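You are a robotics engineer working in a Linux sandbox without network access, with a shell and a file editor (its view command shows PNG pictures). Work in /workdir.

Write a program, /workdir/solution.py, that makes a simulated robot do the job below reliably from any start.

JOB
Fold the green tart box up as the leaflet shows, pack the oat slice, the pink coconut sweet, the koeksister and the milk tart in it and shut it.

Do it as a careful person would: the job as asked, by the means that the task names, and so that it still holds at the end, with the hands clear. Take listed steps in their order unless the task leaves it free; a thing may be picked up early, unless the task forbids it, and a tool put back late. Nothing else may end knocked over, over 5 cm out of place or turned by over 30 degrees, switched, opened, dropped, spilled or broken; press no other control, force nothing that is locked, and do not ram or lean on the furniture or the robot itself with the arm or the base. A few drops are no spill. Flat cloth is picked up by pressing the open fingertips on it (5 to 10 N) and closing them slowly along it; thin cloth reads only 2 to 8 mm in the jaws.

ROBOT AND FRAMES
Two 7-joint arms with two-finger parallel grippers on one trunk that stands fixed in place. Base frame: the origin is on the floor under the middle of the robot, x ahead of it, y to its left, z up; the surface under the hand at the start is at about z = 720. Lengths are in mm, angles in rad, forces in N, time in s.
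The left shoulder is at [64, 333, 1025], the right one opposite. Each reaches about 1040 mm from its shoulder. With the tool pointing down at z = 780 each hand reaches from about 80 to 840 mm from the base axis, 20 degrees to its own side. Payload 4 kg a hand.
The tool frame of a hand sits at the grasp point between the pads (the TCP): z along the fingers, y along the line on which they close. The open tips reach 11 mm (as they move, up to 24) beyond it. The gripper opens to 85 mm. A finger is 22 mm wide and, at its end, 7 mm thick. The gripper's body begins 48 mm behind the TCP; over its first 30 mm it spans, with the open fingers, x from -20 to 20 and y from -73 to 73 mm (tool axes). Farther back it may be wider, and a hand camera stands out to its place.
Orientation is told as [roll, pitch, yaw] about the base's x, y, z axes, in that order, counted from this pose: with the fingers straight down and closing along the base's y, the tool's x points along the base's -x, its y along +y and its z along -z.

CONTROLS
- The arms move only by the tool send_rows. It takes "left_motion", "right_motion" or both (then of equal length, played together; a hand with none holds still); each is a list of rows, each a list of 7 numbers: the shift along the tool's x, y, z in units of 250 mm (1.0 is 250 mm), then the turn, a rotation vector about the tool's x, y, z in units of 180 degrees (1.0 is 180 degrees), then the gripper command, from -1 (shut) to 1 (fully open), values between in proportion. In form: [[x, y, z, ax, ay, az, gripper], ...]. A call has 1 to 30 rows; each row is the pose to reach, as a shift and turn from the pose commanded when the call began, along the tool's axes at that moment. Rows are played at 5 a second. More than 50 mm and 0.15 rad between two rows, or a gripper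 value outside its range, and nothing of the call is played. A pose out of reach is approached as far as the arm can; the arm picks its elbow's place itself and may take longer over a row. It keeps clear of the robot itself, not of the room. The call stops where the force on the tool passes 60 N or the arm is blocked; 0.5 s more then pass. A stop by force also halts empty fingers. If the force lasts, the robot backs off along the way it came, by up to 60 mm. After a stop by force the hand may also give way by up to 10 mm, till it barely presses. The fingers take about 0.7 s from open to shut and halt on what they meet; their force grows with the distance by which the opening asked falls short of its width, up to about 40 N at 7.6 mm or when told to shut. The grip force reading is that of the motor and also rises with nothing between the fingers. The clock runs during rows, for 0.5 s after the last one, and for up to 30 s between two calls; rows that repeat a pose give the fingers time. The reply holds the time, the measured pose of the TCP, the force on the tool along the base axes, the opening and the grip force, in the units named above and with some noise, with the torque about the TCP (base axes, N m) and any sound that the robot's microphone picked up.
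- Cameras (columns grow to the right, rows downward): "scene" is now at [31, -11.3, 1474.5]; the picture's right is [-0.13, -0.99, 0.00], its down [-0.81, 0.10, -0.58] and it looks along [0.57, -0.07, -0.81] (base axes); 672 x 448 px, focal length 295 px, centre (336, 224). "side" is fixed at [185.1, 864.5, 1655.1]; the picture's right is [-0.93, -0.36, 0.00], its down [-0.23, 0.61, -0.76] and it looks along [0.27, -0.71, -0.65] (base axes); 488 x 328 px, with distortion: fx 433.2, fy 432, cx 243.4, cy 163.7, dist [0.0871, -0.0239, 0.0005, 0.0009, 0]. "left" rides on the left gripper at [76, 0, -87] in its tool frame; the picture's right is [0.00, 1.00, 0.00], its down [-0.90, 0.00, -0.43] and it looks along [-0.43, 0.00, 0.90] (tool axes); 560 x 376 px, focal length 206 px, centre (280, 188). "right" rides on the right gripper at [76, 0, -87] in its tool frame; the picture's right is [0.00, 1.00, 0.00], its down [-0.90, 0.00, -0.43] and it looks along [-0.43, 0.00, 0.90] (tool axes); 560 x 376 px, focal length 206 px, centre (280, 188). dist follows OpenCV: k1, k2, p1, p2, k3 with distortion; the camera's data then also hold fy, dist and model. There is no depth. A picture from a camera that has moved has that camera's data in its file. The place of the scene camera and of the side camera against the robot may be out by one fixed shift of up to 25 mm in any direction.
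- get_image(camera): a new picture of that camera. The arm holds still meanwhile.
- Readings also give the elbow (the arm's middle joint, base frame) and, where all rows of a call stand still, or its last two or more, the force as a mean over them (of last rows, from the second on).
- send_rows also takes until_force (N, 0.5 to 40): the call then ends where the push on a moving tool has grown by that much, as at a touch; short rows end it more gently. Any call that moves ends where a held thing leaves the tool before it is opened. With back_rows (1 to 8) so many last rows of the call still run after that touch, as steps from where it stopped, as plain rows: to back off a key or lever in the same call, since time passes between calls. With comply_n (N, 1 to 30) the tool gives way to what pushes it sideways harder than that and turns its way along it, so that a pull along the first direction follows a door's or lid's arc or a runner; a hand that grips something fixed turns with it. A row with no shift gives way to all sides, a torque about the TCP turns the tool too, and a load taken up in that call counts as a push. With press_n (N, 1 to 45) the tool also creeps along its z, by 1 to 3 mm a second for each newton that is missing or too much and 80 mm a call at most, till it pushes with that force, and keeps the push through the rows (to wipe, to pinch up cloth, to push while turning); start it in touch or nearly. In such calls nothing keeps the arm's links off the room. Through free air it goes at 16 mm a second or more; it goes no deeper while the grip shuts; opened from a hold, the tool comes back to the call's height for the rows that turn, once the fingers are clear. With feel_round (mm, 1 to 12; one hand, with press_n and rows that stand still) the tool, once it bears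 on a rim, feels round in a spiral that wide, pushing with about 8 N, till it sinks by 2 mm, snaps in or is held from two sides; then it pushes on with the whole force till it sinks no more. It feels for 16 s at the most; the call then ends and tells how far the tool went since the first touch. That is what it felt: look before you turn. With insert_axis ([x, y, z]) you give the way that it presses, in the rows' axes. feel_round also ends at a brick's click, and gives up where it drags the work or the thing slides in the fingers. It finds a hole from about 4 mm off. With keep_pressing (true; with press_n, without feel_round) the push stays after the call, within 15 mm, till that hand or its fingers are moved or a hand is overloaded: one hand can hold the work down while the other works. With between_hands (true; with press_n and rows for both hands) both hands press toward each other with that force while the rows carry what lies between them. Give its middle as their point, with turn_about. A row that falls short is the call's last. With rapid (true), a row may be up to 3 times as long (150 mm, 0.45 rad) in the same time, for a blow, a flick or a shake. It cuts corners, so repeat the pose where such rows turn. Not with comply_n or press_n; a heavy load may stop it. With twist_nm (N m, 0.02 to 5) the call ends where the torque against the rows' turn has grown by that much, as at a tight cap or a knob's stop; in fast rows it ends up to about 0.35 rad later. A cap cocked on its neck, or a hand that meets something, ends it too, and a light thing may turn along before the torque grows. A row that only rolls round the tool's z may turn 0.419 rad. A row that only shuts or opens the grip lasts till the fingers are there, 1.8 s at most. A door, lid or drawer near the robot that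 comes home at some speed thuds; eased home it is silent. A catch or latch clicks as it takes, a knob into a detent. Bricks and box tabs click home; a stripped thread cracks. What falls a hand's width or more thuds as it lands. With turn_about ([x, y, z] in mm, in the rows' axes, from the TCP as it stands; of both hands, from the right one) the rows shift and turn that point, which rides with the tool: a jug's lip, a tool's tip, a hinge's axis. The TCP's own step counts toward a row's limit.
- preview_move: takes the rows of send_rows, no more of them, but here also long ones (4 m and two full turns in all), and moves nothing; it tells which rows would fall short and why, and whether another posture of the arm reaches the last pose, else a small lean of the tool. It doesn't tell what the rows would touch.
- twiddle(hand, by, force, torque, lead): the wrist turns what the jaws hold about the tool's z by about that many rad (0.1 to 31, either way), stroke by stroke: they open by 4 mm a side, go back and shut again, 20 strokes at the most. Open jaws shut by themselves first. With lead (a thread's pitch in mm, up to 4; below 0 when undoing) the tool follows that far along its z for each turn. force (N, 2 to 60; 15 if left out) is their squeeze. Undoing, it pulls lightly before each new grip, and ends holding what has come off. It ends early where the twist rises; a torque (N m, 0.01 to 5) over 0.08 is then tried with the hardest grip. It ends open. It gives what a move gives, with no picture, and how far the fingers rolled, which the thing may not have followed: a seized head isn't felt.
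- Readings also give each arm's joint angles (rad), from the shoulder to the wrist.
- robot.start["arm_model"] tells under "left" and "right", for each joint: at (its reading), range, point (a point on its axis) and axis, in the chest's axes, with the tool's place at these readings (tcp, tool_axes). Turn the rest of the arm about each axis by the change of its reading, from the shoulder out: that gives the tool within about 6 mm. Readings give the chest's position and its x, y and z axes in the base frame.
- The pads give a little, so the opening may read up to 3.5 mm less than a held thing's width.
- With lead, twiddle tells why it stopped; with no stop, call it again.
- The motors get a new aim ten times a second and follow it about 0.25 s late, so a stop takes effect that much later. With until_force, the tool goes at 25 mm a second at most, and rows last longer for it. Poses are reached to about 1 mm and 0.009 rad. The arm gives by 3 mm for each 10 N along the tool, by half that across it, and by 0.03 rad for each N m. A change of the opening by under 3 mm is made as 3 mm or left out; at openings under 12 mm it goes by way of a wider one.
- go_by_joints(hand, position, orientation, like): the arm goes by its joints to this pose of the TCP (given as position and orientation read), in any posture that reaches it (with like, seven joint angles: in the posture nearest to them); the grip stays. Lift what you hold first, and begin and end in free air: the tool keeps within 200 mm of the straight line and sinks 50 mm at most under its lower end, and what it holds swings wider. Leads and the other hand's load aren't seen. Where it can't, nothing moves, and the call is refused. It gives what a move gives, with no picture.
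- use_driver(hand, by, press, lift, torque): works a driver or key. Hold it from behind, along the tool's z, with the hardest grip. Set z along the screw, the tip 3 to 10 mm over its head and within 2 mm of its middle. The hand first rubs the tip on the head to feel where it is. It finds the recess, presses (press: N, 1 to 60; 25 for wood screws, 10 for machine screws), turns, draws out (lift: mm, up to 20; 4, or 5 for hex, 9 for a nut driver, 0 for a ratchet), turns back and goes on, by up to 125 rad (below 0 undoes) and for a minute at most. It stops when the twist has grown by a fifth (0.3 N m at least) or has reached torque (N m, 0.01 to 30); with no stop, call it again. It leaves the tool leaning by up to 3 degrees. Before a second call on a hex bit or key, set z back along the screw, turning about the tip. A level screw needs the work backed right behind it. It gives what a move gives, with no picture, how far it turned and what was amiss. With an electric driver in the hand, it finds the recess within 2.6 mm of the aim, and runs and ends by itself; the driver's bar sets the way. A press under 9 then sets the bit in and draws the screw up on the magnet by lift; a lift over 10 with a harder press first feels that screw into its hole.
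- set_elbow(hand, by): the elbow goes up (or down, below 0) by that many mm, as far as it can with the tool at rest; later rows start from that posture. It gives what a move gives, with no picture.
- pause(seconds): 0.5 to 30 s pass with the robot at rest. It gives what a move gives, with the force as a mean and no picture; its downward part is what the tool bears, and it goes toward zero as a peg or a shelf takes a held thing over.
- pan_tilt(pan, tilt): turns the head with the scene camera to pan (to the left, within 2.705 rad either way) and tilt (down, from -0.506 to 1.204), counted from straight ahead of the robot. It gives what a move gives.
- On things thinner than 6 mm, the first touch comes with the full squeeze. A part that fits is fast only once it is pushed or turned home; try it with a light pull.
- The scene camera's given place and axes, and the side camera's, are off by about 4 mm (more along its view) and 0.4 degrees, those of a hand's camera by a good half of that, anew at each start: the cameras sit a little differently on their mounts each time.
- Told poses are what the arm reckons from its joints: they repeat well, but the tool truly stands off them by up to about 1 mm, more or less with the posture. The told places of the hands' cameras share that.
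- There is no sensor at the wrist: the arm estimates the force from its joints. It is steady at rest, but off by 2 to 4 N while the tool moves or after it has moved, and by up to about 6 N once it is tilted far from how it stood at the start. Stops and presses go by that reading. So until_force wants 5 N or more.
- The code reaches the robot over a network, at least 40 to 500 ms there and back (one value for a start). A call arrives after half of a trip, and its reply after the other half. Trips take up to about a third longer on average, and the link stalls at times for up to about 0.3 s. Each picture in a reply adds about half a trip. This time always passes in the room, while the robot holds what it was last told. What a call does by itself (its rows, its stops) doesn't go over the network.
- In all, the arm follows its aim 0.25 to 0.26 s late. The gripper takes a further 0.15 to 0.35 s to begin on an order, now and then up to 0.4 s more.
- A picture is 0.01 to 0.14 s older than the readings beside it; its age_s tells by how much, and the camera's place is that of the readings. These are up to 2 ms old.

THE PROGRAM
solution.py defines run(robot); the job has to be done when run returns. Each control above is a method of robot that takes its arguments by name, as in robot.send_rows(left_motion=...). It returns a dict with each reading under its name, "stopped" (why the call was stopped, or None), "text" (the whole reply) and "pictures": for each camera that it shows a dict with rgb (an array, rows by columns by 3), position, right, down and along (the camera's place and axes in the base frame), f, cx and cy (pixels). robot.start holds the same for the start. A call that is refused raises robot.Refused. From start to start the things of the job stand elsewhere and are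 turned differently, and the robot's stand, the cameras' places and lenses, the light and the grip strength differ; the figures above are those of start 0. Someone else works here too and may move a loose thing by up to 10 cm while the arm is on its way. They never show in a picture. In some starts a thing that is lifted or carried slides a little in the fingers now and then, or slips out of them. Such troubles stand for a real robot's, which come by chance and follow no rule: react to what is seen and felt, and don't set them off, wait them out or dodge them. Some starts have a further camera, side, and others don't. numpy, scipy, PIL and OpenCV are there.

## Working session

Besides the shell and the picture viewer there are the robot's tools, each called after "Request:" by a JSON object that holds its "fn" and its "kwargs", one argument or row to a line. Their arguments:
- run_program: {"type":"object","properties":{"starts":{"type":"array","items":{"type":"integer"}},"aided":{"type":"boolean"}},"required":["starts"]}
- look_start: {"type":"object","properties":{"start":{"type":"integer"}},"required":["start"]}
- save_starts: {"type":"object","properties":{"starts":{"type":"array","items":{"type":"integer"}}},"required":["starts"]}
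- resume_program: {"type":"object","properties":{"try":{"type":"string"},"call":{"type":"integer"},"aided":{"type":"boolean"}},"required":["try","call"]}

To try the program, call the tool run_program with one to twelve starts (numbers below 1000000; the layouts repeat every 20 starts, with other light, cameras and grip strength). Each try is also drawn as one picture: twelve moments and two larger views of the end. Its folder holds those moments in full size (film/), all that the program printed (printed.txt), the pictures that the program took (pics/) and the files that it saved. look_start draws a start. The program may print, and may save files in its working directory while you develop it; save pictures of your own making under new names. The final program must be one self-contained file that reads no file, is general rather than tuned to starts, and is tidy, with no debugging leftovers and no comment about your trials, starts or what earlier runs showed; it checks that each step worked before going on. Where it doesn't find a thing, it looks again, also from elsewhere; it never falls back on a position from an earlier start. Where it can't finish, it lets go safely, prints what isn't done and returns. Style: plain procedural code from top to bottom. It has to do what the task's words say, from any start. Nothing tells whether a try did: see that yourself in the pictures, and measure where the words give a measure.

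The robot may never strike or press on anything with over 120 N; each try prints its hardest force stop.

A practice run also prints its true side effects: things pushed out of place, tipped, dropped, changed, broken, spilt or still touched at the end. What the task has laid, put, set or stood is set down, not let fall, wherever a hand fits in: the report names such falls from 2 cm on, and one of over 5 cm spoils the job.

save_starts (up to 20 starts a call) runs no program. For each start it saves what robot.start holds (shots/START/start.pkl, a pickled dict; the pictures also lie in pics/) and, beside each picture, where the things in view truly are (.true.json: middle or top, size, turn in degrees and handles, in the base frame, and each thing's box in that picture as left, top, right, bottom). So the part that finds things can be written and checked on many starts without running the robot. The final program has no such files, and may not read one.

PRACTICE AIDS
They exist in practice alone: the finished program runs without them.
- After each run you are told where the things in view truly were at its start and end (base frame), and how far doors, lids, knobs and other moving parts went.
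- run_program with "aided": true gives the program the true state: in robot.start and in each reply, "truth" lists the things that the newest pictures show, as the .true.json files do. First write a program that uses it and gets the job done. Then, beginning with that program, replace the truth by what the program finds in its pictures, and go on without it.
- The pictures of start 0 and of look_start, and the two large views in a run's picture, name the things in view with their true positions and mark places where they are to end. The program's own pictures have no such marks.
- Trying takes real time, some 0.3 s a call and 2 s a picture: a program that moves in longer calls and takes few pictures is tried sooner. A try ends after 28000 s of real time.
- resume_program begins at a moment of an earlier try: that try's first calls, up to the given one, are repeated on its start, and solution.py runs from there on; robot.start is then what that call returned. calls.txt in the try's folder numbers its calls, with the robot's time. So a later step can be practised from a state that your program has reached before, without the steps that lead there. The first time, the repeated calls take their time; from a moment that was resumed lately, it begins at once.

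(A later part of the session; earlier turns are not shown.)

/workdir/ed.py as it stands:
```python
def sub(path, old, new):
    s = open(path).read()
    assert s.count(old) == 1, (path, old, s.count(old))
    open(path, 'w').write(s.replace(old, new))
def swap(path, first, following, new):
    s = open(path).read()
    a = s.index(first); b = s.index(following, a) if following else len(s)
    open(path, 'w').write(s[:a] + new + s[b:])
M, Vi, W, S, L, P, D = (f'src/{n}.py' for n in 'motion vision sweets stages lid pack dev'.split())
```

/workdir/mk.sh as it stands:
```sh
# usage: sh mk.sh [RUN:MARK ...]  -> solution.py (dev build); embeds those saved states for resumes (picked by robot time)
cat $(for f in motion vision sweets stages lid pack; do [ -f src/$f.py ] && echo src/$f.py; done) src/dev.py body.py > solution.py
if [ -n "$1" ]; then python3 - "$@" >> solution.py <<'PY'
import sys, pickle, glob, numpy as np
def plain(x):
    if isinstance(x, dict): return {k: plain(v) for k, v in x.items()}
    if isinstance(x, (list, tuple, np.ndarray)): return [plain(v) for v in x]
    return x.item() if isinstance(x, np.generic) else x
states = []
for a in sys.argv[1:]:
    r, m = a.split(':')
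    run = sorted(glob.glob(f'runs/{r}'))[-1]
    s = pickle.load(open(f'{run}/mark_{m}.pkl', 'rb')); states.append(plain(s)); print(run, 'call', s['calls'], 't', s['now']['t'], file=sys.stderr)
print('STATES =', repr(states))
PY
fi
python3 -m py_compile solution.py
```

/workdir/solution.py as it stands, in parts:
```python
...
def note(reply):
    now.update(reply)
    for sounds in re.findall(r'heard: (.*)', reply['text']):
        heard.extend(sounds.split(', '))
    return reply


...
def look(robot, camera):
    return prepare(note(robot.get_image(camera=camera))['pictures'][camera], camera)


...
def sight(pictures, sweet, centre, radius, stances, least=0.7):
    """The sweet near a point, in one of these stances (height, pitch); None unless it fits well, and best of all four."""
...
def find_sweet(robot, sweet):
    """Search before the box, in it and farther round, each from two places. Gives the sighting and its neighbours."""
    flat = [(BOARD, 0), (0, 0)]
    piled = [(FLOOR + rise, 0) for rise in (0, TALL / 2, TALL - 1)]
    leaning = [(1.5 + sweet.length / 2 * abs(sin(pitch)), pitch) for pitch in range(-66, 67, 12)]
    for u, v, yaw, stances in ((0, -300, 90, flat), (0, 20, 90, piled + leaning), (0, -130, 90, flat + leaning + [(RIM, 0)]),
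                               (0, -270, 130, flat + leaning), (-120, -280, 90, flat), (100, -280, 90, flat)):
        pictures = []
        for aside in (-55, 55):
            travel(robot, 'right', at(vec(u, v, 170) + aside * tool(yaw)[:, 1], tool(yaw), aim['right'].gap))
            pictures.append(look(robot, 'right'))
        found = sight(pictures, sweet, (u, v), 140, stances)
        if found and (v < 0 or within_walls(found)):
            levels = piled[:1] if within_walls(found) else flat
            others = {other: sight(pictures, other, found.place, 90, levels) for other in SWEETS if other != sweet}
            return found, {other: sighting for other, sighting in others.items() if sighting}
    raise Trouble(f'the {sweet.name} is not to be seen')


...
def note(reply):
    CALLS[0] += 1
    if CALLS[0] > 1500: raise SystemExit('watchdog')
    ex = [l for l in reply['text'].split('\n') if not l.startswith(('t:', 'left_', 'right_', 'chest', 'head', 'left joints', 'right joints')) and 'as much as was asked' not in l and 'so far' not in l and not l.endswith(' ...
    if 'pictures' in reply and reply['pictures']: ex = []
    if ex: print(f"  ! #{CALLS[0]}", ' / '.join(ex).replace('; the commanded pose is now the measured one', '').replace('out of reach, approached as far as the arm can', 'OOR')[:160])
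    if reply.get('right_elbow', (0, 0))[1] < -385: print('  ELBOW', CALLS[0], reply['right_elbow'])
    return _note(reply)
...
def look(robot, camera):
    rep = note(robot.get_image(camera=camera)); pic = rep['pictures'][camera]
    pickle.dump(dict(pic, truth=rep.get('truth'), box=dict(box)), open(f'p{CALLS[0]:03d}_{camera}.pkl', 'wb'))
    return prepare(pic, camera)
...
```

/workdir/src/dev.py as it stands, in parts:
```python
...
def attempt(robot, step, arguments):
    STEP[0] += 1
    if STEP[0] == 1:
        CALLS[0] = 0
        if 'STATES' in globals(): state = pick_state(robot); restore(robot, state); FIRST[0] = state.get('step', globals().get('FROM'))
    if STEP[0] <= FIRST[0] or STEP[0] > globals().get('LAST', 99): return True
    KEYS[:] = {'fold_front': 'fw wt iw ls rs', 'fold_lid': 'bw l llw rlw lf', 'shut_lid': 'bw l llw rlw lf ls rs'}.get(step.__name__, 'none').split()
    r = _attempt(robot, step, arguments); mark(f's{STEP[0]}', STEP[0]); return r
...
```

Request:
{"fn": "run_program", "kwargs": {
  "starts": [21,22,23,24,25,26,35,37],
  "aided": true
}}

```text
start 21: the program ran to its end; ended at 438 s after 243 calls; force stops 3, the hardest at 70 N; side effects: none; picture: runs/084_start21/film.png
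truly, at the start (base frame, mm): green tart box middle [600.0, -29.0, 721.0], turned 0.0 degrees; oat slice middle [566.0, -347.0, 739.0], turned -105.0 degrees; green tart box inside top [600.0, -27.0, 723.0], turned 0.0 degrees; pink coconut sweet middle [501.0, -335.0, 740.0], turned -93.0 degrees; koeksister middle [629.0, -359.0, 740.0], turned -96.0 degrees; milk tart middle [697.0, -372.0, 740.0], turned -100.0 degrees; cake board middle [601.0, -354.0, 725.0], turned -100.0 degrees; green tart box left side middle [483.0, -29.0, 721.0], turned to 0.0 degrees (shut 90.0, open 0.0); green tart box left back ear middle [483.0, 93.0, 721.0], turned to 0.0 degrees (shut 90.0, open 0.0); green tart box inner wall middle [600.0, -208.0, 721.0], turned to 0.0 degrees (shut 90.0, open 0.0); green tart box left front ear middle [483.0, -151.0, 721.0], turned to -0.0 degrees (shut 90.0, open 0.0); green tart box wall top middle [600.0, -180.0, 721.0], turned to -0.0 degrees (shut 90.0, open 0.0); green tart box left lid wing middle [493.0, 214.0, 721.0], turned to 0.0 degrees (shut 90.0, open 0.0); green tart box back wall middle [600.0, 94.0, 721.0], turned to -0.0 degrees (shut 90.0, open 0.0); green tart box front wall middle [600.0, -151.0, 721.0], turned to -0.0 degrees (shut 90.0, open 0.0); green tart box lid middle [600.0, 211.0, 721.0], turned to 0.0 degrees (shut 90.0, open 0.0)
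truly, at the end (base frame, mm): green tart box middle [600.0, -29.0, 721.0], turned 0.0 degrees; oat slice middle [591.0, -12.0, 732.0], turned -91.0 degrees; green tart box inside top [600.0, -27.0, 723.0], turned 0.0 degrees; pink coconut sweet middle [532.0, -8.0, 733.0], turned -90.0 degrees; koeksister middle [527.0, -92.0, 733.0], turned -90.0 degrees; milk tart middle [586.0, -102.0, 733.0], turned -100.0 degrees; green tart box inner wall middle [600.0, -208.0, 722.0], turned to -0.0 degrees (shut 90.0, open 0.0); green tart box wall top middle [600.0, -180.0, 722.0], turned to -0.0 degrees (shut 90.0, open 0.0); cake board middle [601.0, -354.0, 725.0], turned -100.0 degrees; green tart box front wall middle [600.0, -151.0, 721.0], turned to 0.0 degrees (shut 90.0, open 0.0); green tart box left front ear middle [483.0, -151.0, 721.0], turned to 0.0 degrees (shut 90.0, open 0.0); green tart box right front ear middle [717.0, -151.0, 721.0], turned to 0.0 degrees (shut 90.0, open 0.0); green tart box lid middle [600.0, 211.0, 721.0], turned to -0.0 degrees (shut 90.0, open 0.0); green tart box left side middle [483.0, -29.0, 721.0], turned to 0.0 degrees (shut 90.0, open 0.0); green tart box left lid wing middle [493.0, 214.0, 721.0], turned to 0.0 degrees (shut 90.0, open 0.0); green tart box back wall middle [600.0, 94.0, 721.0], turned to 0.0 degrees (shut 90.0, open 0.0)
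truly, parts that move: green tart box left side turns from 90 (shut) to 0 (open) degrees: 0 at the start, 0 to 0 on the way, 0 at the end; green tart box left back ear turns from 90 (shut) to 0 (open) degrees: 0 at the start, 0 to 0 on the way, 0 at the end; green tart box inner wall turns from 90 (shut) to 0 (open) degrees: 0 at the start, 0 to 0 on the way, -0 at the end; green tart box left front ear turns from 90 (shut) to 0 (open) degrees: -0 at the start, -0 to -0 on the way, 0 at the end; green tart box wall top turns from 90 (shut) to 0 (open) degrees: -0 at the start, -0 to -0 on the way, -0 at the end; green tart box left lid wing turns from 90 (shut) to 0 (open) degrees: 0 at the start, 0 to 0 on the way, 0 at the end; green tart box back wall turns from 90 (shut) to 0 (open) degrees: -0 at the start, -0 to -0 on the way, 0 at the end; green tart box front wall turns from 90 (shut) to 0 (open) degrees: -0 at the start, -0 to -0 on the way, 0 at the end
#273 SUM shifted {'x': 566.5539231395717}  B600,-29,0
#273 SUM shifted {'y': -58.245643601250144}  B600,-29,0
Setback: the oat slice is not in its place.
#343 SUM shifted {'x': np.float64(565.5131822173822)}  B600,-29,0
Setback: stopped in row 17 (left hand): the force on the tool passed its limit at 67 N (the readings are from after the stop); the commanded pose is n
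Setback: stopped in row 17 (left hand): the force on the tool passed its limit at 70 N (the readings are from after the stop); the commanded pose is n
Setback: stopped in row 16 (left hand): the force on the tool passed its limit at 70 N (the readings are from after the stop); the commanded pose is n
Not done: shut the lid.

start 22: the program ran to its end; ended at 452 s after 243 calls; force stops 3, the hardest at 93 N; side effects: dining curtains redge was changed; picture: runs/084_start22/film.png
truly, at the start (base frame, mm): green tart box middle [600.0, -29.0, 721.0], turned 0.0 degrees; oat slice middle [566.0, -356.0, 739.0], turned -98.0 degrees; green tart box inside top [600.0, -27.0, 723.0], turned 0.0 degrees; pink coconut sweet middle [500.0, -352.0, 740.0], turned -86.0 degrees; koeksister middle [630.0, -359.0, 740.0], turned -89.0 degrees; milk tart middle [700.0, -364.0, 740.0], turned -93.0 degrees; cake board middle [602.0, -358.0, 725.0], turned -93.0 degrees; green tart box left side middle [483.0, -29.0, 721.0], turned to 0.0 degrees (shut 90.0, open 0.0); green tart box left back ear middle [483.0, 93.0, 721.0], turned to 0.0 degrees (shut 90.0, open 0.0); green tart box left front ear middle [483.0, -151.0, 721.0], turned to -0.0 degrees (shut 90.0, open 0.0); green tart box inner wall middle [600.0, -208.0, 721.0], turned to 0.0 degrees (shut 90.0, open 0.0); green tart box left lid wing middle [493.0, 214.0, 721.0], turned to 0.0 degrees (shut 90.0, open 0.0); green tart box back wall middle [600.0, 93.0, 721.0], turned to -0.0 degrees (shut 90.0, open 0.0); green tart box wall top middle [600.0, -180.0, 721.0], turned to -0.0 degrees (shut 90.0, open 0.0); green tart box front wall middle [600.0, -151.0, 721.0], turned to -0.0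 degrees (shut 90.0, open 0.0); green tart box lid middle [600.0, 210.0, 721.0], turned to 0.0 degrees (shut 90.0, open 0.0)
truly, at the end (base frame, mm): green tart box middle [601.0, -42.0, 721.0], turned -1.0 degrees; oat slice middle [591.0, -37.0, 732.0], turned -90.0 degrees; green tart box inside top [601.0, -40.0, 723.0], turned -1.0 degrees; pink coconut sweet middle [532.0, -36.0, 733.0], turned -89.0 degrees; koeksister middle [529.0, -117.0, 733.0], turned -90.0 degrees; milk tart middle [589.0, -127.0, 733.0], turned -95.0 degrees; green tart box inner wall middle [600.0, -221.0, 722.0], turned to 0.0 degrees (shut 90.0, open 0.0); green tart box wall top middle [600.0, -193.0, 722.0], turned to 0.0 degrees (shut 90.0, open 0.0); cake board middle [602.0, -358.0, 725.0], turned -93.0 degrees; green tart box front wall middle [600.0, -164.0, 722.0], turned to 0.0 degrees (shut 90.0, open 0.0); green tart box left front ear middle [483.0, -163.0, 722.0], turned to 0.0 degrees (shut 90.0, open 0.0); green tart box right front ear middle [717.0, -166.0, 722.0], turned to 0.0 degrees (shut 90.0, open 0.0); green tart box left side middle [484.0, -41.0, 722.0], turned to 0.0 degrees (shut 90.0, open 0.0); green tart box lid middle [604.0, 197.0, 722.0], turned to 0.0 degrees (shut 90.0, open 0.0); green tart box left lid wing middle [497.0, 202.0, 722.0], turned to 0.1 degrees (shut 90.0, open 0.0); green tart box lid flap middle [605.0, 310.0, 722.0], turned to -0.0 degrees (shut 90.0, open 0.0)
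truly, parts that move: green tart box left side turns from 90 (shut) to 0 (open) degrees: 0 at the start, 0 to 0 on the way, 0 at the end; green tart box left back ear turns from 90 (shut) to 0 (open) degrees: 0 at the start, 0 to 0 on the way, 0 at the end; green tart box left front ear turns from 90 (shut) to 0 (open) degrees: -0 at the start, -0 to -0 on the way, 0 at the end; green tart box inner wall turns from 90 (shut) to 0 (open) degrees: 0 at the start, 0 to 0 on the way, 0 at the end; green tart box left lid wing turns from 90 (shut) to 0 (open) degrees: 0 at the start, 0 to 0.1 on the way, 0.1 at the end; green tart box back wall turns from 90 (shut) to 0 (open) degrees: -0 at the start, -0 to -0 on the way, 0 at the end; green tart box wall top turns from 90 (shut) to 0 (open) degrees: -0 at the start, -0 to -0 on the way, 0 at the end; green tart box front wall turns from 90 (shut) to 0 (open) degrees: -0 at the start, -0 to -0 on the way, 0 at the end
#273 SUM shifted {'y': -58.245643601250144}  B600,-29,0
#273 SUM shifted {'x': 566.5539231395717}  B600,-29,0
Setback: the oat slice is not to be seen.
#343 SUM shifted {'x': np.float64(567.0794107749603)}  B600,-29,0
Setback: stopped in row 16 (left hand): the force on the tool passed its limit at 93 N (the readings are from after the stop); the commanded pose is n
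Setback: stopped in row 16 (left hand): the force on the tool passed its limit at 71 N (the readings are from after the stop); the commanded pose is n
#493 SUM shifted {'x': np.float64(583.8675991712821)} bw=0 l=0 llw=0 ls=0 B600,-25,0
#493 SUM shifted {'y': np.float64(-46.738371952884705)} bw=0 l=0 llw=0 ls=0 B600,-25,0
Setback: stopped in row 21 (left hand): the force on the tool passed its limit at 60 N (the readings are from after the stop); the commanded pose is n
Not done: shut the lid.

start 23: the program ran to its end; ended at 371 s after 218 calls; force stops 4, the hardest at 85 N; side effects: dining curtains redge was changed; picture: runs/084_start23/film.png
truly, at the start (base frame, mm): green tart box middle [600.0, -29.0, 721.0], turned 0.0 degrees; oat slice middle [565.0, -355.0, 739.0], turned -98.0 degrees; green tart box inside top [600.0, -27.0, 723.0], turned 0.0 degrees; pink coconut sweet middle [499.0, -352.0, 740.0], turned -86.0 degrees; koeksister middle [629.0, -359.0, 740.0], turned -89.0 degrees; milk tart middle [699.0, -363.0, 740.0], turned -93.0 degrees; green tart box left side middle [483.0, -29.0, 721.0], turned to 0.0 degrees (shut 90.0, open 0.0); green tart box left back ear middle [483.0, 93.0, 721.0], turned to 0.0 degrees (shut 90.0, open 0.0); green tart box left front ear middle [483.0, -151.0, 721.0], turned to -0.0 degrees (shut 90.0, open 0.0); green tart box left lid wing middle [493.0, 214.0, 721.0], turned to 0.0 degrees (shut 90.0, open 0.0); green tart box back wall middle [600.0, 94.0, 721.0], turned to -0.0 degrees (shut 90.0, open 0.0); cake board middle [601.0, -357.0, 725.0], turned -93.0 degrees; green tart box front wall middle [600.0, -151.0, 721.0], turned to -0.0 degrees (shut 90.0, open 0.0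); right curtain middle [257.0, -535.0, 1430.0], slid to 480.9 (shut 0.0, open 566.0); green tart box wall top middle [600.0, -180.0, 721.0], turned to -0.0 degrees (shut 90.0, open 0.0); green tart box lid middle [600.0, 211.0, 721.0], turned to 0.0 degrees (shut 90.0, open 0.0)
truly, at the end (base frame, mm): green tart box middle [600.0, -22.0, 721.0], turned 0.0 degrees; oat slice middle [592.0, -23.0, 732.0], turned -87.0 degrees; green tart box inside top [600.0, -21.0, 723.0], turned 0.0 degrees; pink coconut sweet middle [533.0, -21.0, 733.0], turned -86.0 degrees; koeksister middle [534.0, -103.0, 733.0], turned -86.0 degrees; milk tart middle [593.0, -111.0, 733.0], turned -94.0 degrees; green tart box inner wall middle [599.0, -202.0, 722.0], turned to -0.0 degrees (shut 90.0, open 0.0); cake board middle [601.0, -357.0, 725.0], turned -93.0 degrees; green tart box wall top middle [599.0, -173.0, 722.0], turned to -0.0 degrees (shut 90.0, open 0.0); green tart box front wall middle [599.0, -145.0, 722.0], turned to 0.0 degrees (shut 90.0, open 0.0); green tart box left front ear middle [482.0, -144.0, 722.0], turned to 0.0 degrees (shut 90.0, open 0.0); green tart box right front ear middle [716.0, -146.0, 722.0], turned to 0.0 degrees (shut 90.0, open 0.0); green tart box lid middle [602.0, 217.0, 722.0], turned to 0.0 degrees (shut 90.0, open 0.0); green tart box left lid wing middle [495.0, 221.0, 722.0], turned to 0.1 degrees (shut 90.0, open 0.0); green tart box back wall middle [601.0, 100.0, 721.0], turned to -0.0 degrees (shut 90.0, open 0.0); green tart box left back ear middle [484.0, 100.0, 722.0], turned to 0.0 degrees (shut 90.0, open 0.0)
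truly, parts that move: green tart box left side turns from 90 (shut) to 0 (open) degrees: 0 at the start, 0 to 0 on the way, 0 at the end; green tart box left back ear turns from 90 (shut) to 0 (open) degrees: 0 at the start, 0 to 0 on the way, 0 at the end; green tart box left front ear turns from 90 (shut) to 0 (open) degrees: -0 at the start, -0 to -0 on the way, 0 at the end; green tart box left lid wing turns from 90 (shut) to 0 (open) degrees: 0 at the start, 0 to 0.1 on the way, 0.1 at the end; green tart box back wall turns from 90 (shut) to 0 (open) degrees: -0 at the start, -0 to -0 on the way, -0 at the end; green tart box front wall turns from 90 (shut) to 0 (open) degrees: -0 at the start, -0 to -0 on the way, 0 at the end; right curtain slides from 0 (shut) to 566 (open) mm: 480.9 at the start, 480.9 to 565.7 on the way, 553.5 at the end; green tart box wall top turns from 90 (shut) to 0 (open) degrees: -0 at the start, -0 to -0 on the way, -0 at the end
#273 SUM shifted {'x': 566.5539231395717}  B600,-29,0
#273 SUM shifted {'y': -58.245643601250144}  B600,-29,0
Setback: stopped in row 5 (right hand): the force on the tool passed its limit at 60 N (the readings are from after the stop); the commanded pose is n
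#318 SUM shifted {'x': np.float64(582.288220975857)}  B600,-29,0
Setback: stopped in row 16 (left hand): the force on the tool passed its limit at 72 N (the readings are from after the stop); the commanded pose is n
Setback: stopped in row 16 (left hand): the force on the tool passed its limit at 72 N (the readings are from after the stop); the commanded pose is n
Setback: stopped in row 16 (left hand): the force on the tool passed its limit at 85 N (the readings are from after the stop); the commanded pose is n
Not done: shut the lid.

start 24: the program ran to its end; ended at 722 s after 336 calls; force stops 3, the hardest at 91 N; side effects: dining curtains redge was changed; picture: runs/084_start24/film.png
truly, at the start (base frame, mm): green tart box middle [600.0, -29.0, 721.0], turned 0.0 degrees; oat slice middle [561.0, -341.0, 739.0], turned -103.0 degrees; green tart box inside top [600.0, -27.0, 723.0], turned 0.0 degrees; pink coconut sweet middle [496.0, -332.0, 740.0], turned -91.0 degrees; koeksister middle [625.0, -349.0, 740.0], turned -94.0 degrees; milk tart middle [694.0, -359.0, 740.0], turned -98.0 degrees; cake board middle [597.0, -346.0, 725.0], turned -98.0 degrees; green tart box left back ear middle [483.0, 93.0, 721.0], turned to 0.0 degrees (shut 90.0, open 0.0); green tart box left side middle [483.0, -29.0, 721.0], turned to 0.0 degrees (shut 90.0, open 0.0); green tart box left lid wing middle [493.0, 214.0, 721.0], turned to 0.0 degrees (shut 90.0, open 0.0); green tart box inner wall middle [600.0, -208.0, 721.0], turned to 0.0 degrees (shut 90.0, open 0.0); green tart box left front ear middle [483.0, -151.0, 721.0], turned to -0.0 degrees (shut 90.0, open 0.0); green tart box wall top middle [600.0, -180.0, 721.0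], turned to -0.0 degrees (shut 90.0, open 0.0); green tart box back wall middle [600.0, 94.0, 721.0], turned to -0.0 degrees (shut 90.0, open 0.0); green tart box front wall middle [600.0, -151.0, 721.0], turned to -0.0 degrees (shut 90.0, open 0.0); green tart box lid middle [600.0, 211.0, 721.0], turned to 0.0 degrees (shut 90.0, open 0.0)
truly, at the end (base frame, mm): green tart box middle [601.0, -25.0, 721.0], turned -1.0 degrees; oat slice middle [589.0, -29.0, 732.0], turned -91.0 degrees; green tart box inside top [601.0, -23.0, 723.0], turned -1.0 degrees; pink coconut sweet middle [531.0, -22.0, 733.0], turned -90.0 degrees; koeksister middle [529.0, -104.0, 733.0], turned -88.0 degrees; milk tart middle [591.0, -114.0, 733.0], turned -99.0 degrees; cake board middle [597.0, -346.0, 725.0], turned -98.0 degrees; green tart box inner wall middle [598.0, -204.0, 722.0], turned to -0.0 degrees (shut 90.0, open 0.0); green tart box wall top middle [598.0, -176.0, 722.0], turned to -0.0 degrees (shut 90.0, open 0.0); green tart box front wall middle [599.0, -147.0, 722.0], turned to 0.0 degrees (shut 90.0, open 0.0); green tart box left front ear middle [482.0, -145.0, 722.0], turned to 0.0 degrees (shut 90.0, open 0.0); green tart box right front ear middle [716.0, -150.0, 722.0], turned to 0.0 degrees (shut 90.0, open 0.0); green tart box lid middle [606.0, 214.0, 722.0], turned to -0.0 degrees (shut 90.0, open 0.0); green tart box left lid wing middle [499.0, 220.0, 722.0], turned to 0.1 degrees (shut 90.0, open 0.0); green tart box back wall middle [604.0, 97.0, 722.0], turned to 0.0 degrees (shut 90.0, open 0.0); green tart box left side middle [484.0, -23.0, 722.0], turned to 0.0 degrees (shut 90.0, open 0.0)
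truly, parts that move: green tart box left back ear turns from 90 (shut) to 0 (open) degrees: 0 at the start, 0 to 0 on the way, 0 at the end; green tart box left side turns from 90 (shut) to 0 (open) degrees: 0 at the start, 0 to 0 on the way, 0 at the end; green tart box left lid wing turns from 90 (shut) to 0 (open) degrees: 0 at the start, 0 to 0.1 on the way, 0.1 at the end; green tart box inner wall turns from 90 (shut) to 0 (open) degrees: 0 at the start, 0 to 0 on the way, -0 at the end; green tart box left front ear turns from 90 (shut) to 0 (open) degrees: -0 at the start, -0 to -0 on the way, 0 at the end; green tart box wall top turns from 90 (shut) to 0 (open) degrees: -0 at the start, -0 to -0 on the way, -0 at the end; green tart box back wall turns from 90 (shut) to 0 (open) degrees: -0 at the start, -0 to -0 on the way, 0 at the end; green tart box front wall turns from 90 (shut) to 0 (open) degrees: -0 at the start, -0 to -0 on the way, 0 at the end
#273 SUM shifted {'x': 566.5539231395717}  B600,-29,0
#273 SUM shifted {'y': -58.245643601250144}  B600,-29,0
#273 SUM shifted {'x': 550.5539231395717}  B600,-29,0
Setback: the oat slice is not in its place.
#414 SUM shifted {'yaw': np.float64(-6.926344456222087)}  B600,-29,0
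Setback: a pose is out of reach.
#436 SUM shifted {'x': np.float64(563.5008802096219)}  B600,-29,0
#462 SUM shifted {'x': np.float64(576.1837225961692)}  B600,-29,0
#514 SUM shifted {'x': np.float64(579.5362725521843)}  B600,-29,0
Setback: stopped in row 16 (left hand): the force on the tool passed its limit at 79 N (the readings are from after the stop); the commanded pose is n
#563 SUM shifted {'x': np.float64(580.4545423727064)} bw=-0 l=0 llw=0 ls=0 B600,-28,0
Setback: stopped in row 16 (left hand): the force on the tool passed its limit at 79 N (the readings are from after the stop); the commanded pose is n
#586 SUM shifted {'x': np.float64(583.7540562112447)} bw=0 l=-0 llw=0 ls=0 B600,-26,-1
Setback: stopped in row 16 (left hand): the force on the tool passed its limit at 91 N (the readings are from after the stop); the commanded pose is n
Not done: shut the lid.

start 25: the program ran to its end; ended at 145 s after 104 calls; force stops 0; side effects: none; picture: runs/084_start25/film.png
truly, at the start (base frame, mm): green tart box middle [600.0, -29.0, 721.0], turned 0.0 degrees; oat slice middle [551.0, -349.0, 739.0], turned -99.0 degrees; green tart box inside top [600.0, -27.0, 723.0], turned 0.0 degrees; pink coconut sweet middle [486.0, -345.0, 740.0], turned -87.0 degrees; koeksister middle [615.0, -354.0, 740.0], turned -90.0 degrees; milk tart middle [685.0, -359.0, 740.0], turned -94.0 degrees; green tart box left side middle [483.0, -29.0, 721.0], turned to 0.0 degrees (shut 90.0, open 0.0); green tart box left back ear middle [483.0, 93.0, 721.0], turned to 0.0 degrees (shut 90.0, open 0.0); green tart box back wall middle [600.0, 94.0, 721.0], turned to -0.0 degrees (shut 90.0, open 0.0); green tart box left front ear middle [483.0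, -151.0, 721.0], turned to -0.0 degrees (shut 90.0, open 0.0); green tart box left lid wing middle [493.0, 214.0, 721.0], turned to 0.0 degrees (shut 90.0, open 0.0); green tart box front wall middle [600.0, -151.0, 721.0], turned to -0.0 degrees (shut 90.0, open 0.0); cake board middle [587.0, -352.0, 725.0], turned -94.0 degrees; green tart box lid middle [600.0, 211.0, 721.0], turned to 0.0 degrees (shut 90.0, open 0.0); green tart box wall top middle [600.0, -180.0, 721.0], turned to -0.0 degrees (shut 90.0, open 0.0); green tart box right side middle [717.0, -29.0, 721.0], turned to 0.0 degrees (shut 90.0, open 0.0)
truly, at the end (base frame, mm): green tart box middle [600.0, -29.0, 721.0], turned 0.0 degrees; oat slice middle [551.0, -349.0, 739.0], turned -99.0 degrees; green tart box inside top [600.0, -27.0, 723.0], turned 0.0 degrees; pink coconut sweet middle [486.0, -345.0, 740.0], turned -87.0 degrees; koeksister middle [615.0, -354.0, 740.0], turned -90.0 degrees; milk tart middle [685.0, -359.0, 740.0], turned -94.0 degrees; green tart box inner wall middle [600.0, -208.0, 721.0], turned to 0.0 degrees (shut 90.0, open 0.0); green tart box wall top middle [600.0, -180.0, 721.0], turned to -0.0 degrees (shut 90.0, open 0.0); cake board middle [587.0, -352.0, 725.0], turned -94.0 degrees; green tart box front wall middle [600.0, -151.0, 721.0], turned to -0.0 degrees (shut 90.0, open 0.0); green tart box left front ear middle [483.0, -151.0, 721.0], turned to -0.0 degrees (shut 90.0, open 0.0); green tart box right front ear middle [717.0, -151.0, 721.0], turned to -0.0 degrees (shut 90.0, open 0.0); green tart box left side middle [483.0, -29.0, 721.0], turned to 0.0 degrees (shut 90.0, open 0.0); green tart box left lid wing middle [493.0, 214.0, 721.0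], turned to 0.0 degrees (shut 90.0, open 0.0); green tart box right side middle [717.0, -29.0, 721.0], turned to 0.0 degrees (shut 90.0, open 0.0); green tart box lid middle [600.0, 211.0, 721.0], turned to 0.0 degrees (shut 90.0, open 0.0)
truly, parts that move: green tart box left side turns from 90 (shut) to 0 (open) degrees: 0 at the start, 0 to 0 on the way, 0 at the end; green tart box left back ear turns from 90 (shut) to 0 (open) degrees: 0 at the start, 0 to 0 on the way, 0 at the end; green tart box back wall turns from 90 (shut) to 0 (open) degrees: -0 at the start, -0 to -0 on the way, -0 at the end; green tart box left front ear turns from 90 (shut) to 0 (open) degrees: -0 at the start, -0 to -0 on the way, -0 at the end; green tart box left lid wing turns from 90 (shut) to 0 (open) degrees: 0 at the start, 0 to 0 on the way, 0 at the end; green tart box front wall turns from 90 (shut) to 0 (open) degrees: -0 at the start, -0 to -0 on the way, -0 at the end; green tart box lid turns from 90 (shut) to 0 (open) degrees: 0 at the start, 0 to 0 on the way, 0 at the end; green tart box wall top turns from 90 (shut) to 0 (open) degrees: -0 at the start, -0 to -0 on the way, -0 at the end
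#273 SUM shifted {'x': 566.5539231395717}  B600,-29,0
#273 SUM shifted {'y': -58.245643601250144}  B600,-29,0
Setback: a pose is out of reach.
Setback: a pose is out of reach.
Setback: a pose is out of reach.
Not done: pack the oat slice; pack the pink coconut sweet; pack the koeksister; pack the milk tart; shut the lid.

start 26: the program ran to its end; ended at 600 s after 209 calls; force stops 0; side effects: dining curtains redge was changed; picture: runs/084_start26/film.png
truly, at the start (base frame, mm): green tart box middle [600.0, -29.0, 721.0], turned 0.0 degrees; oat slice middle [556.0, -327.0, 739.0], turned -96.0 degrees; green tart box inside top [600.0, -27.0, 723.0], turned 0.0 degrees; pink coconut sweet middle [490.0, -326.0, 740.0], turned -84.0 degrees; koeksister middle [620.0, -328.0, 740.0], turned -87.0 degrees; milk tart middle [690.0, -330.0, 740.0], turned -91.0 degrees; green tart box left back ear middle [483.0, 93.0, 721.0], turned to 0.0 degrees (shut 90.0, open 0.0); green tart box left side middle [483.0, -29.0, 721.0], turned to 0.0 degrees (shut 90.0, open 0.0); cake board middle [592.0, -328.0, 725.0], turned -91.0 degrees; green tart box back wall middle [600.0, 93.0, 721.0], turned to -0.0 degrees (shut 90.0, open 0.0); green tart box left lid wing middle [493.0, 214.0, 721.0], turned to 0.0 degrees (shut 90.0, open 0.0); green tart box left front ear middle [483.0, -151.0, 721.0], turned to -0.0 degrees (shut 90.0, open 0.0); green tart box lid middle [600.0, 210.0, 721.0], turned to 0.0 degrees (shut 90.0, open 0.0); green tart box front wall middle [600.0, -151.0, 721.0], turned to -0.0 degrees (shut 90.0, open 0.0); green tart box wall top middle [600.0, -180.0, 721.0], turned to -0.0 degrees (shut 90.0, open 0.0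); green tart box right back ear middle [717.0, 93.0, 721.0], turned to 0.0 degrees (shut 90.0, open 0.0)
truly, at the end (base frame, mm): green tart box middle [600.0, -29.0, 721.0], turned 0.0 degrees; oat slice middle [556.0, -327.0, 739.0], turned -96.0 degrees; green tart box inside top [600.0, -27.0, 723.0], turned 0.0 degrees; pink coconut sweet middle [490.0, -326.0, 740.0], turned -84.0 degrees; koeksister middle [620.0, -328.0, 740.0], turned -87.0 degrees; milk tart middle [690.0, -330.0, 740.0], turned -91.0 degrees; green tart box lid middle [600.0, 210.0, 721.0], turned to 0.0 degrees (shut 90.0, open 0.0); green tart box left lid wing middle [493.0, 214.0, 721.0], turned to 0.0 degrees (shut 90.0, open 0.0); green tart box back wall middle [600.0, 93.0, 721.0], turned to -0.0 degrees (shut 90.0, open 0.0); green tart box left front ear middle [483.0, -151.0, 721.0], turned to -0.0 degrees (shut 90.0, open 0.0); green tart box lid flap middle [600.0, 323.0, 721.0], turned to 0.0 degrees (shut 90.0, open 0.0); green tart box left back ear middle [483.0, 93.0, 721.0], turned to 0.0 degrees (shut 90.0, open 0.0); green tart box right lid wing middle [707.0, 214.0, 721.0], turned to 0.0 degrees (shut 90.0, open 0.0); green tart box right back ear middle [717.0, 93.0, 721.0], turned to 0.0 degrees (shut 90.0, open 0.0); cake board middle [592.0, -328.0, 725.0], turned -91.0 degrees; green tart box inner wall middle [600.0, -208.0, 721.0], turned to 0.0 degrees (shut 90.0, open 0.0)
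truly, parts that move: green tart box left back ear turns from 90 (shut) to 0 (open) degrees: 0 at the start, 0 to 0 on the way, 0 at the end; green tart box left side turns from 90 (shut) to 0 (open) degrees: 0 at the start, 0 to 0 on the way, 0 at the end; green tart box back wall turns from 90 (shut) to 0 (open) degrees: -0 at the start, -0 to -0 on the way, -0 at the end; green tart box left lid wing turns from 90 (shut) to 0 (open) degrees: 0 at the start, 0 to 0 on the way, 0 at the end; green tart box left front ear turns from 90 (shut) to 0 (open) degrees: -0 at the start, -0 to -0 on the way, -0 at the end; green tart box lid turns from 90 (shut) to 0 (open) degrees: 0 at the start, 0 to 0 on the way, 0 at the end; green tart box front wall turns from 90 (shut) to 0 (open) degrees: -0 at the start, -0 to -0 on the way, -0 at the end; green tart box wall top turns from 90 (shut) to 0 (open) degrees: -0 at the start, -0 to -0 on the way, -0 at the end
#273 SUM shifted {'y': -58.245643601250144}  B600,-29,0
#273 SUM shifted {'x': 566.5539231395717}  B600,-29,0
#273 SUM shifted {'y': -90.24564360125015}  B600,-29,0
Setback: the oat slice is not in its place.
#390 SUM shifted {'yaw': np.float64(-6.268631967317679)}  B600,-29,0
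#390 SUM shifted {'y': np.float64(-64.09732211082536)}  B600,-29,0
Setback: the oat slice is not in its place.
Setback: a pose is out of reach.
Not done: pack the oat slice; pack the pink coconut sweet; pack the koeksister; pack the milk tart; shut the lid.

start 35: the program ran to its end; ended at 338 s after 165 calls; force stops 0; side effects: coconut ice was dropped, not set down; pink coconut sweet was let fall 6 cm into its place; picture: runs/084_start35/film.png
truly, at the start (base frame, mm): green tart box middle [600.0, -29.0, 721.0], turned 0.0 degrees; oat slice middle [562.0, -351.0, 739.0], turned -89.0 degrees; green tart box inside top [600.0, -27.0, 723.0], turned 0.0 degrees; pink coconut sweet middle [496.0, -358.0, 740.0], turned -77.0 degrees; koeksister middle [625.0, -344.0, 740.0], turned -80.0 degrees; milk tart middle [695.0, -337.0, 740.0], turned -84.0 degrees; green tart box left back ear middle [483.0, 93.0, 721.0], turned to 0.0 degrees (shut 90.0, open 0.0); green tart box left side middle [483.0, -29.0, 721.0], turned to 0.0 degrees (shut 90.0, open 0.0); green tart box back wall middle [600.0, 93.0, 721.0], turned to -0.0 degrees (shut 90.0, open 0.0); green tart box left lid wing middle [493.0, 214.0, 721.0], turned to 0.0 degrees (shut 90.0, open 0.0); cake board middle [598.0, -347.0, 725.0], turned -84.0 degrees; green tart box lid middle [600.0, 210.0, 721.0], turned to 0.0 degrees (shut 90.0, open 0.0); green tart box left front ear middle [483.0, -151.0, 721.0], turned to -0.0 degrees (shut 90.0, open 0.0); green tart box front wall middle [600.0, -151.0, 721.0], turned to -0.0 degrees (shut 90.0, open 0.0); green tart box right back ear middle [717.0, 93.0, 721.0], turned to 0.0 degrees (shut 90.0, open 0.0); green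 tart box inner wall middle [600.0, -208.0, 721.0], turned to 0.0 degrees (shut 90.0, open 0.0)
truly, at the end (base frame, mm): green tart box middle [600.0, -29.0, 721.0], turned 0.0 degrees; oat slice middle [578.0, -8.0, 732.0], turned -91.0 degrees; green tart box inside top [600.0, -27.0, 723.0], turned 0.0 degrees; pink coconut sweet middle [516.0, -97.0, 733.0], turned -87.0 degrees; koeksister middle [625.0, -344.0, 740.0], turned -80.0 degrees; milk tart middle [695.0, -337.0, 740.0], turned -84.0 degrees; cake board middle [598.0, -347.0, 725.0], turned -84.0 degrees; green tart box inner wall middle [600.0, -208.0, 722.0], turned to -0.0 degrees (shut 90.0, open 0.0); green tart box wall top middle [600.0, -180.0, 722.0], turned to -0.0 degrees (shut 90.0, open 0.0); green tart box front wall middle [600.0, -151.0, 722.0], turned to 0.0 degrees (shut 90.0, open 0.0); green tart box left front ear middle [483.0, -151.0, 722.0], turned to 0.0 degrees (shut 90.0, open 0.0); green tart box right front ear middle [717.0, -151.0, 721.0], turned to 0.0 degrees (shut 90.0, open 0.0); green tart box left lid wing middle [493.0, 214.0, 721.0], turned to 0.0 degrees (shut 90.0, open 0.0); green tart box left back ear middle [483.0, 93.0, 722.0], turned to 0.0 degrees (shut 90.0, open 0.0); green tart box left side middle [483.0, -29.0, 722.0], turned to 0.0 degrees (shut 90.0, open 0.0); green tart box lid middle [600.0, 210.0, 721.0], turned to -0.0 degrees (shut 90.0, open 0.0)
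truly, parts that move: green tart box left back ear turns from 90 (shut) to 0 (open) degrees: 0 at the start, 0 to 0 on the way, 0 at the end; green tart box left side turns from 90 (shut) to 0 (open) degrees: 0 at the start, 0 to 0 on the way, 0 at the end; green tart box back wall turns from 90 (shut) to 0 (open) degrees: -0 at the start, -0 to -0 on the way, 0 at the end; green tart box left lid wing turns from 90 (shut) to 0 (open) degrees: 0 at the start, 0 to 0 on the way, 0 at the end; green tart box lid turns from 90 (shut) to 0 (open) degrees: 0 at the start, 0 to 0 on the way, -0 at the end; green tart box left front ear turns from 90 (shut) to 0 (open) degrees: -0 at the start, -0 to -0 on the way, 0 at the end; green tart box front wall turns from 90 (shut) to 0 (open) degrees: -0 at the start, -0 to -0 on the way, 0 at the end; green tart box right back ear turns from 90 (shut) to 0 (open) degrees: 0 at the start, 0 to 0 on the way, 0 at the end
#273 SUM shifted {'x': 566.5539231395717}  B600,-29,0
#273 SUM shifted {'y': -58.245643601250144}  B600,-29,0
#352 SUM shifted {'y': np.float64(-87.68833681367524)}  B600,-29,0
Setback: a pose is out of reach.
Setback: a pose is out of reach.
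Setback: a pose is out of reach.
Not done: pack the pink coconut sweet; pack the koeksister; pack the milk tart; shut the lid.

start 37: the program ran to its end; ended at 747 s after 303 calls; force stops 3, the hardest at 84 N; side effects: dining curtains redge was changed; picture: runs/084_start37/film.png
truly, at the start (base frame, mm): green tart box middle [600.0, -29.0, 721.0], turned 0.0 degrees; oat slice middle [551.0, -356.0, 739.0], turned -100.0 degrees; green tart box inside top [600.0, -27.0, 723.0], turned 0.0 degrees; pink coconut sweet middle [485.0, -350.0, 740.0], turned -88.0 degrees; koeksister middle [615.0, -362.0, 740.0], turned -91.0 degrees; milk tart middle [684.0, -368.0, 740.0], turned -95.0 degrees; green tart box left side middle [483.0, -29.0, 721.0], turned to 0.0 degrees (shut 90.0, open 0.0); cake board middle [587.0, -359.0, 725.0], turned -95.0 degrees; green tart box left back ear middle [483.0, 93.0, 721.0], turned to 0.0 degrees (shut 90.0, open 0.0); green tart box left front ear middle [483.0, -151.0, 721.0], turned to -0.0 degrees (shut 90.0, open 0.0); green tart box left lid wing middle [493.0, 214.0, 721.0], turned to 0.0 degrees (shut 90.0, open 0.0); green tart box back wall middle [600.0, 94.0, 721.0], turned to -0.0 degrees (shut 90.0, open 0.0); green tart box front wall middle [600.0, -151.0, 721.0], turned to -0.0 degrees (shut 90.0, open 0.0); green tart box wall top middle [600.0, -180.0, 721.0], turned to -0.0 degrees (shut 90.0, open 0.0); green tart box inner wall middle [600.0, -208.0, 721.0], turned to 0.0 degrees (shut 90.0, open 0.0); green tart box lid middle [600.0, 211.0, 721.0], turned to 0.0 degrees (shut 90.0, open 0.0)
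truly, at the end (base frame, mm): green tart box middle [600.0, -23.0, 721.0], turned -1.0 degrees; oat slice middle [612.0, -7.0, 732.0], turned -84.0 degrees; green tart box inside top [600.0, -21.0, 723.0], turned -1.0 degrees; pink coconut sweet middle [542.0, -6.0, 733.0], turned -87.0 degrees; koeksister middle [533.0, -89.0, 733.0], turned -90.0 degrees; milk tart middle [592.0, -96.0, 733.0], turned -97.0 degrees; green tart box inner wall middle [598.0, -202.0, 722.0], turned to -0.0 degrees (shut 90.0, open 0.0); cake board middle [587.0, -359.0, 725.0], turned -95.0 degrees; green tart box wall top middle [599.0, -174.0, 722.0], turned to -0.0 degrees (shut 90.0, open 0.0); green tart box front wall middle [599.0, -145.0, 722.0], turned to 0.0 degrees (shut 90.0, open 0.0); green tart box left front ear middle [482.0, -144.0, 722.0], turned to 0.0 degrees (shut 90.0, open 0.0); green tart box right front ear middle [716.0, -147.0, 722.0], turned to 0.0 degrees (shut 90.0, open 0.0); green tart box lid middle [603.0, 216.0, 722.0], turned to 0.0 degrees (shut 90.0, open 0.0); green tart box left lid wing middle [496.0, 221.0, 722.0], turned to 0.1 degrees (shut 90.0, open 0.0); green tart box left side middle [483.0, -21.0, 722.0], turned to 0.0 degrees (shut 90.0, open 0.0); green tart box back wall middle [602.0, 99.0, 721.0], turned to 0.0 degrees (shut 90.0, open 0.0)
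truly, parts that move: green tart box left side turns from 90 (shut) to 0 (open) degrees: 0 at the start, 0 to 0 on the way, 0 at the end; green tart box left back ear turns from 90 (shut) to 0 (open) degrees: 0 at the start, 0 to 0 on the way, 0 at the end; green tart box left front ear turns from 90 (shut) to 0 (open) degrees: -0 at the start, -0 to -0 on the way, 0 at the end; green tart box left lid wing turns from 90 (shut) to 0 (open) degrees: 0 at the start, 0 to 0.1 on the way, 0.1 at the end; green tart box back wall turns from 90 (shut) to 0 (open) degrees: -0 at the start, -0 to -0 on the way, 0 at the end; green tart box front wall turns from 90 (shut) to 0 (open) degrees: -0 at the start, -0 to -0 on the way, 0 at the end; green tart box wall top turns from 90 (shut) to 0 (open) degrees: -0 at the start, -0 to -0 on the way, -0 at the end; green tart box inner wall turns from 90 (shut) to 0 (open) degrees: 0 at the start, 0 to 0 on the way, -0 at the end
#273 SUM shifted {'y': -58.245643601250144}  B600,-29,0
#273 SUM shifted {'x': 566.5539231395717}  B600,-29,0
#273 SUM shifted {'y': -90.24564360125015}  B600,-29,0
Setback: the oat slice is not in its place.
#391 SUM shifted {'x': np.float64(583.131051147212)}  B600,-29,0
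#391 SUM shifted {'y': np.float64(-66.49198122538779)}  B600,-29,0
Setback: stopped in row 16 (left hand): the force on the tool passed its limit at 84 N (the readings are from after the stop); the commanded pose is n
Setback: stopped in row 16 (left hand): the force on the tool passed its limit at 72 N (the readings are from after the stop); the commanded pose is n
#553 SUM shifted {'x': np.float64(578.2715730062)} bw=-0 l=0 llw=0 ls=0 B600,-26,0
Setback: stopped in row 16 (left hand): the force on the tool passed its limit at 72 N (the readings are from after the stop); the commanded pose is n
Not done: shut the lid.
```

```bash
cd /workdir && python3 - <<'E'
from ed import *
sub(D, "if 'STATES' in globals(): state", "if 'STATES' in globals() and robot.start['t'] > 0: state")
E
for s in 21 22 23 24 26 37; do echo "=== $s"; grep -n "ELBOW\|Setback\|== s" runs/084_start$s/log.txt | cut -c1-90 | awk '/ELBOW/{n++; if(n<4)print; next} {n=0; print}'; done; echo; grep -c ELBOW runs/068_*/log.txt; grep -h ELBOW runs/068_*/log.txt | sort -t, -k2 -n | head -5
```

```text
=== 21
40:Setback: the oat slice is not in its place.
57:== s8 #362 t183
70:== s9 #388 t232
83:== s10 #414 t278
96:== s11 #440 t324
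99:Setback: stopped in row 17 (left hand): the force on the tool passed its limit at 67 N 
103:Setback: stopped in row 17 (left hand): the force on the tool passed its limit at 70 N
107:Setback: stopped in row 16 (left hand): the force on the tool passed its limit at 70 N
109:== s12 #509 t438
=== 22
28:Setback: the oat slice is not to be seen.
45:== s8 #362 t221
58:== s9 #388 t265
71:== s10 #414 t308
84:== s11 #440 t349
87:Setback: stopped in row 16 (left hand): the force on the tool passed its limit at 93 N 
91:Setback: stopped in row 16 (left hand): the force on the tool passed its limit at 71 N 
97:Setback: stopped in row 21 (left hand): the force on the tool passed its limit at 60 N 
99:== s12 #509 t452
=== 23
19:Setback: stopped in row 5 (right hand): the force on the tool passed its limit at 60 N 
34:== s8 #337 t146
47:== s9 #363 t188
60:== s10 #389 t232
73:== s11 #415 t274
76:Setback: stopped in row 16 (left hand): the force on the tool passed its limit at 72 N 
80:Setback: stopped in row 16 (left hand): the force on the tool passed its limit at 72 N 
84:Setback: stopped in row 16 (left hand): the force on the tool passed its limit at 85 N 
86:== s12 #484 t371
=== 24
66:Setback: the oat slice is not in its place.
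72:Setback: a pose is out of reach.
76:  ELBOW 437 [331.0, -407.1, 1338.0]
77:  ELBOW 439 [250.1, -401.1, 1392.9]
89:== s8 #455 t493
92:  ELBOW 463 [338.1, -400.8, 1332.0]
93:  ELBOW 465 [258.8, -397.9, 1388.9]
105:== s9 #481 t535
107:  ELBOW 489 [342.9, -395.9, 1330.1]
108:  ELBOW 491 [263.8, -394.2, 1387.2]
120:== s10 #507 t578
123:  ELBOW 515 [342.1, -389.0, 1332.2]
124:  ELBOW 517 [263.0, -389.8, 1388.0]
136:== s11 #533 t620
138:  ELBOW 541 [349.0, -443.1, 1308.8]
140:  ELBOW 542 [381.0, -457.0, 1265.1]
142:  ELBOW 543 [384.2, -446.1, 1267.0]
145:Setback: stopped in row 16 (left hand): the force on the tool passed its limit at 79 N
147:  ELBOW 545 [384.2, -446.1, 1267.0]
148:  ELBOW 546 [384.2, -446.1, 1267.0]
149:  ELBOW 547 [384.2, -446.1, 1267.0]
165:Setback: stopped in row 16 (left hand): the force on the tool passed its limit at 79 N
167:  ELBOW 568 [387.1, -387.2, 1284.0]
168:  ELBOW 569 [387.1, -387.2, 1284.0]
169:  ELBOW 570 [387.1, -387.2, 1284.0]
183:Setback: stopped in row 16 (left hand): the force on the tool passed its limit at 91 N
185:  ELBOW 591 [384.9, -388.1, 1285.9]
186:  ELBOW 592 [384.9, -388.1, 1285.9]
187:  ELBOW 593 [384.9, -388.1, 1285.9]
195:== s12 #602 t722
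=== 26
6:  ELBOW 278 [374.8, -396.2, 1294.9]
15:  ELBOW 294 [375.0, -400.1, 1294.9]
24:  ELBOW 310 [370.9, -405.1, 1298.0]
62:Setback: the oat slice is not in its place.
69:  ELBOW 395 [396.1, -405.1, 1267.1]
107:Setback: the oat slice is not in its place.
118:Setback: a pose is out of reach.
123:== s8 #475 t600
=== 37
6:  ELBOW 278 [405.2, -402.1, 1255.1]
15:  ELBOW 294 [404.0, -402.1, 1255.6]
24:  ELBOW 310 [403.1, -403.0, 1257.0]
59:Setback: the oat slice is not in its place.
65:  ELBOW 392 [200.1, -405.2, 1413.9]
68:  ELBOW 396 [430.2, -466.1, 1172.0]
71:  ELBOW 406 [311.9, -400.9, 1353.9]
83:== s8 #422 t510
96:== s9 #448 t556
109:== s10 #474 t600
122:== s11 #500 t645
124:  ELBOW 508 [353.0, -388.0, 1320.9]
125:  ELBOW 509 [386.9, -402.1, 1280.0]
126:  ELBOW 510 [389.0, -391.8, 1280.1]
129:Setback: stopped in row 16 (left hand): the force on the tool passed its limit at 84 N
131:  ELBOW 512 [389.0, -391.8, 1280.1]
132:  ELBOW 513 [389.0, -391.8, 1280.1]
133:  ELBOW 514 [389.0, -391.8, 1280.1]
146:Setback: stopped in row 16 (left hand): the force on the tool passed its limit at 72 N
148:  ELBOW 535 [387.1, -390.0, 1283.0]
149:  ELBOW 536 [387.1, -390.0, 1283.0]
150:  ELBOW 537 [387.1, -390.0, 1283.0]
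165:Setback: stopped in row 16 (left hand): the force on the tool passed its limit at 72 N
167:  ELBOW 558 [386.1, -389.0, 1284.2]
168:  ELBOW 559 [386.1, -389.0, 1284.2]
169:  ELBOW 560 [386.1, -389.0, 1284.2]
177:== s12 #569 t747

runs/068_start11/log.txt:0
runs/068_start12/log.txt:0
runs/068_start13/log.txt:0
runs/068_start14/log.txt:0
runs/068_start15/log.txt:0
runs/068_start16/log.txt:0
runs/068_start18/log.txt:0
runs/068_start19/log.txt:0
runs/068_start20/log.txt:0
runs/068_start3/log.txt:0
```

```bash
cd /workdir && python3 - <<'E'
from ed import *
sub(P, """            pictures.append(look(robot, 'right'))
        found = sight(pictures, sweet, (u, v), 140, stances)
""", """            pictures.append(look(robot, 'right'))
        note(robot.set_elbow(hand='right', by=200))
        found = sight(pictures, sweet, (u, v), 140, stances)
""")
E
sh mk.sh; tail -3 solution.py | cut -c1-200; grep -c STATES solution.py; wc -c body.py
```

```text
    finally:
        sys.stdout = OUT; open('log.txt', 'w').write(LOG.getvalue())
        print(*[l[:150] for l in LOG.getvalue().split('\n') if any(k in l[:10] for k in SHOW) or 'body' in globals()][:60], sep='\n')
2
0 body.py
```

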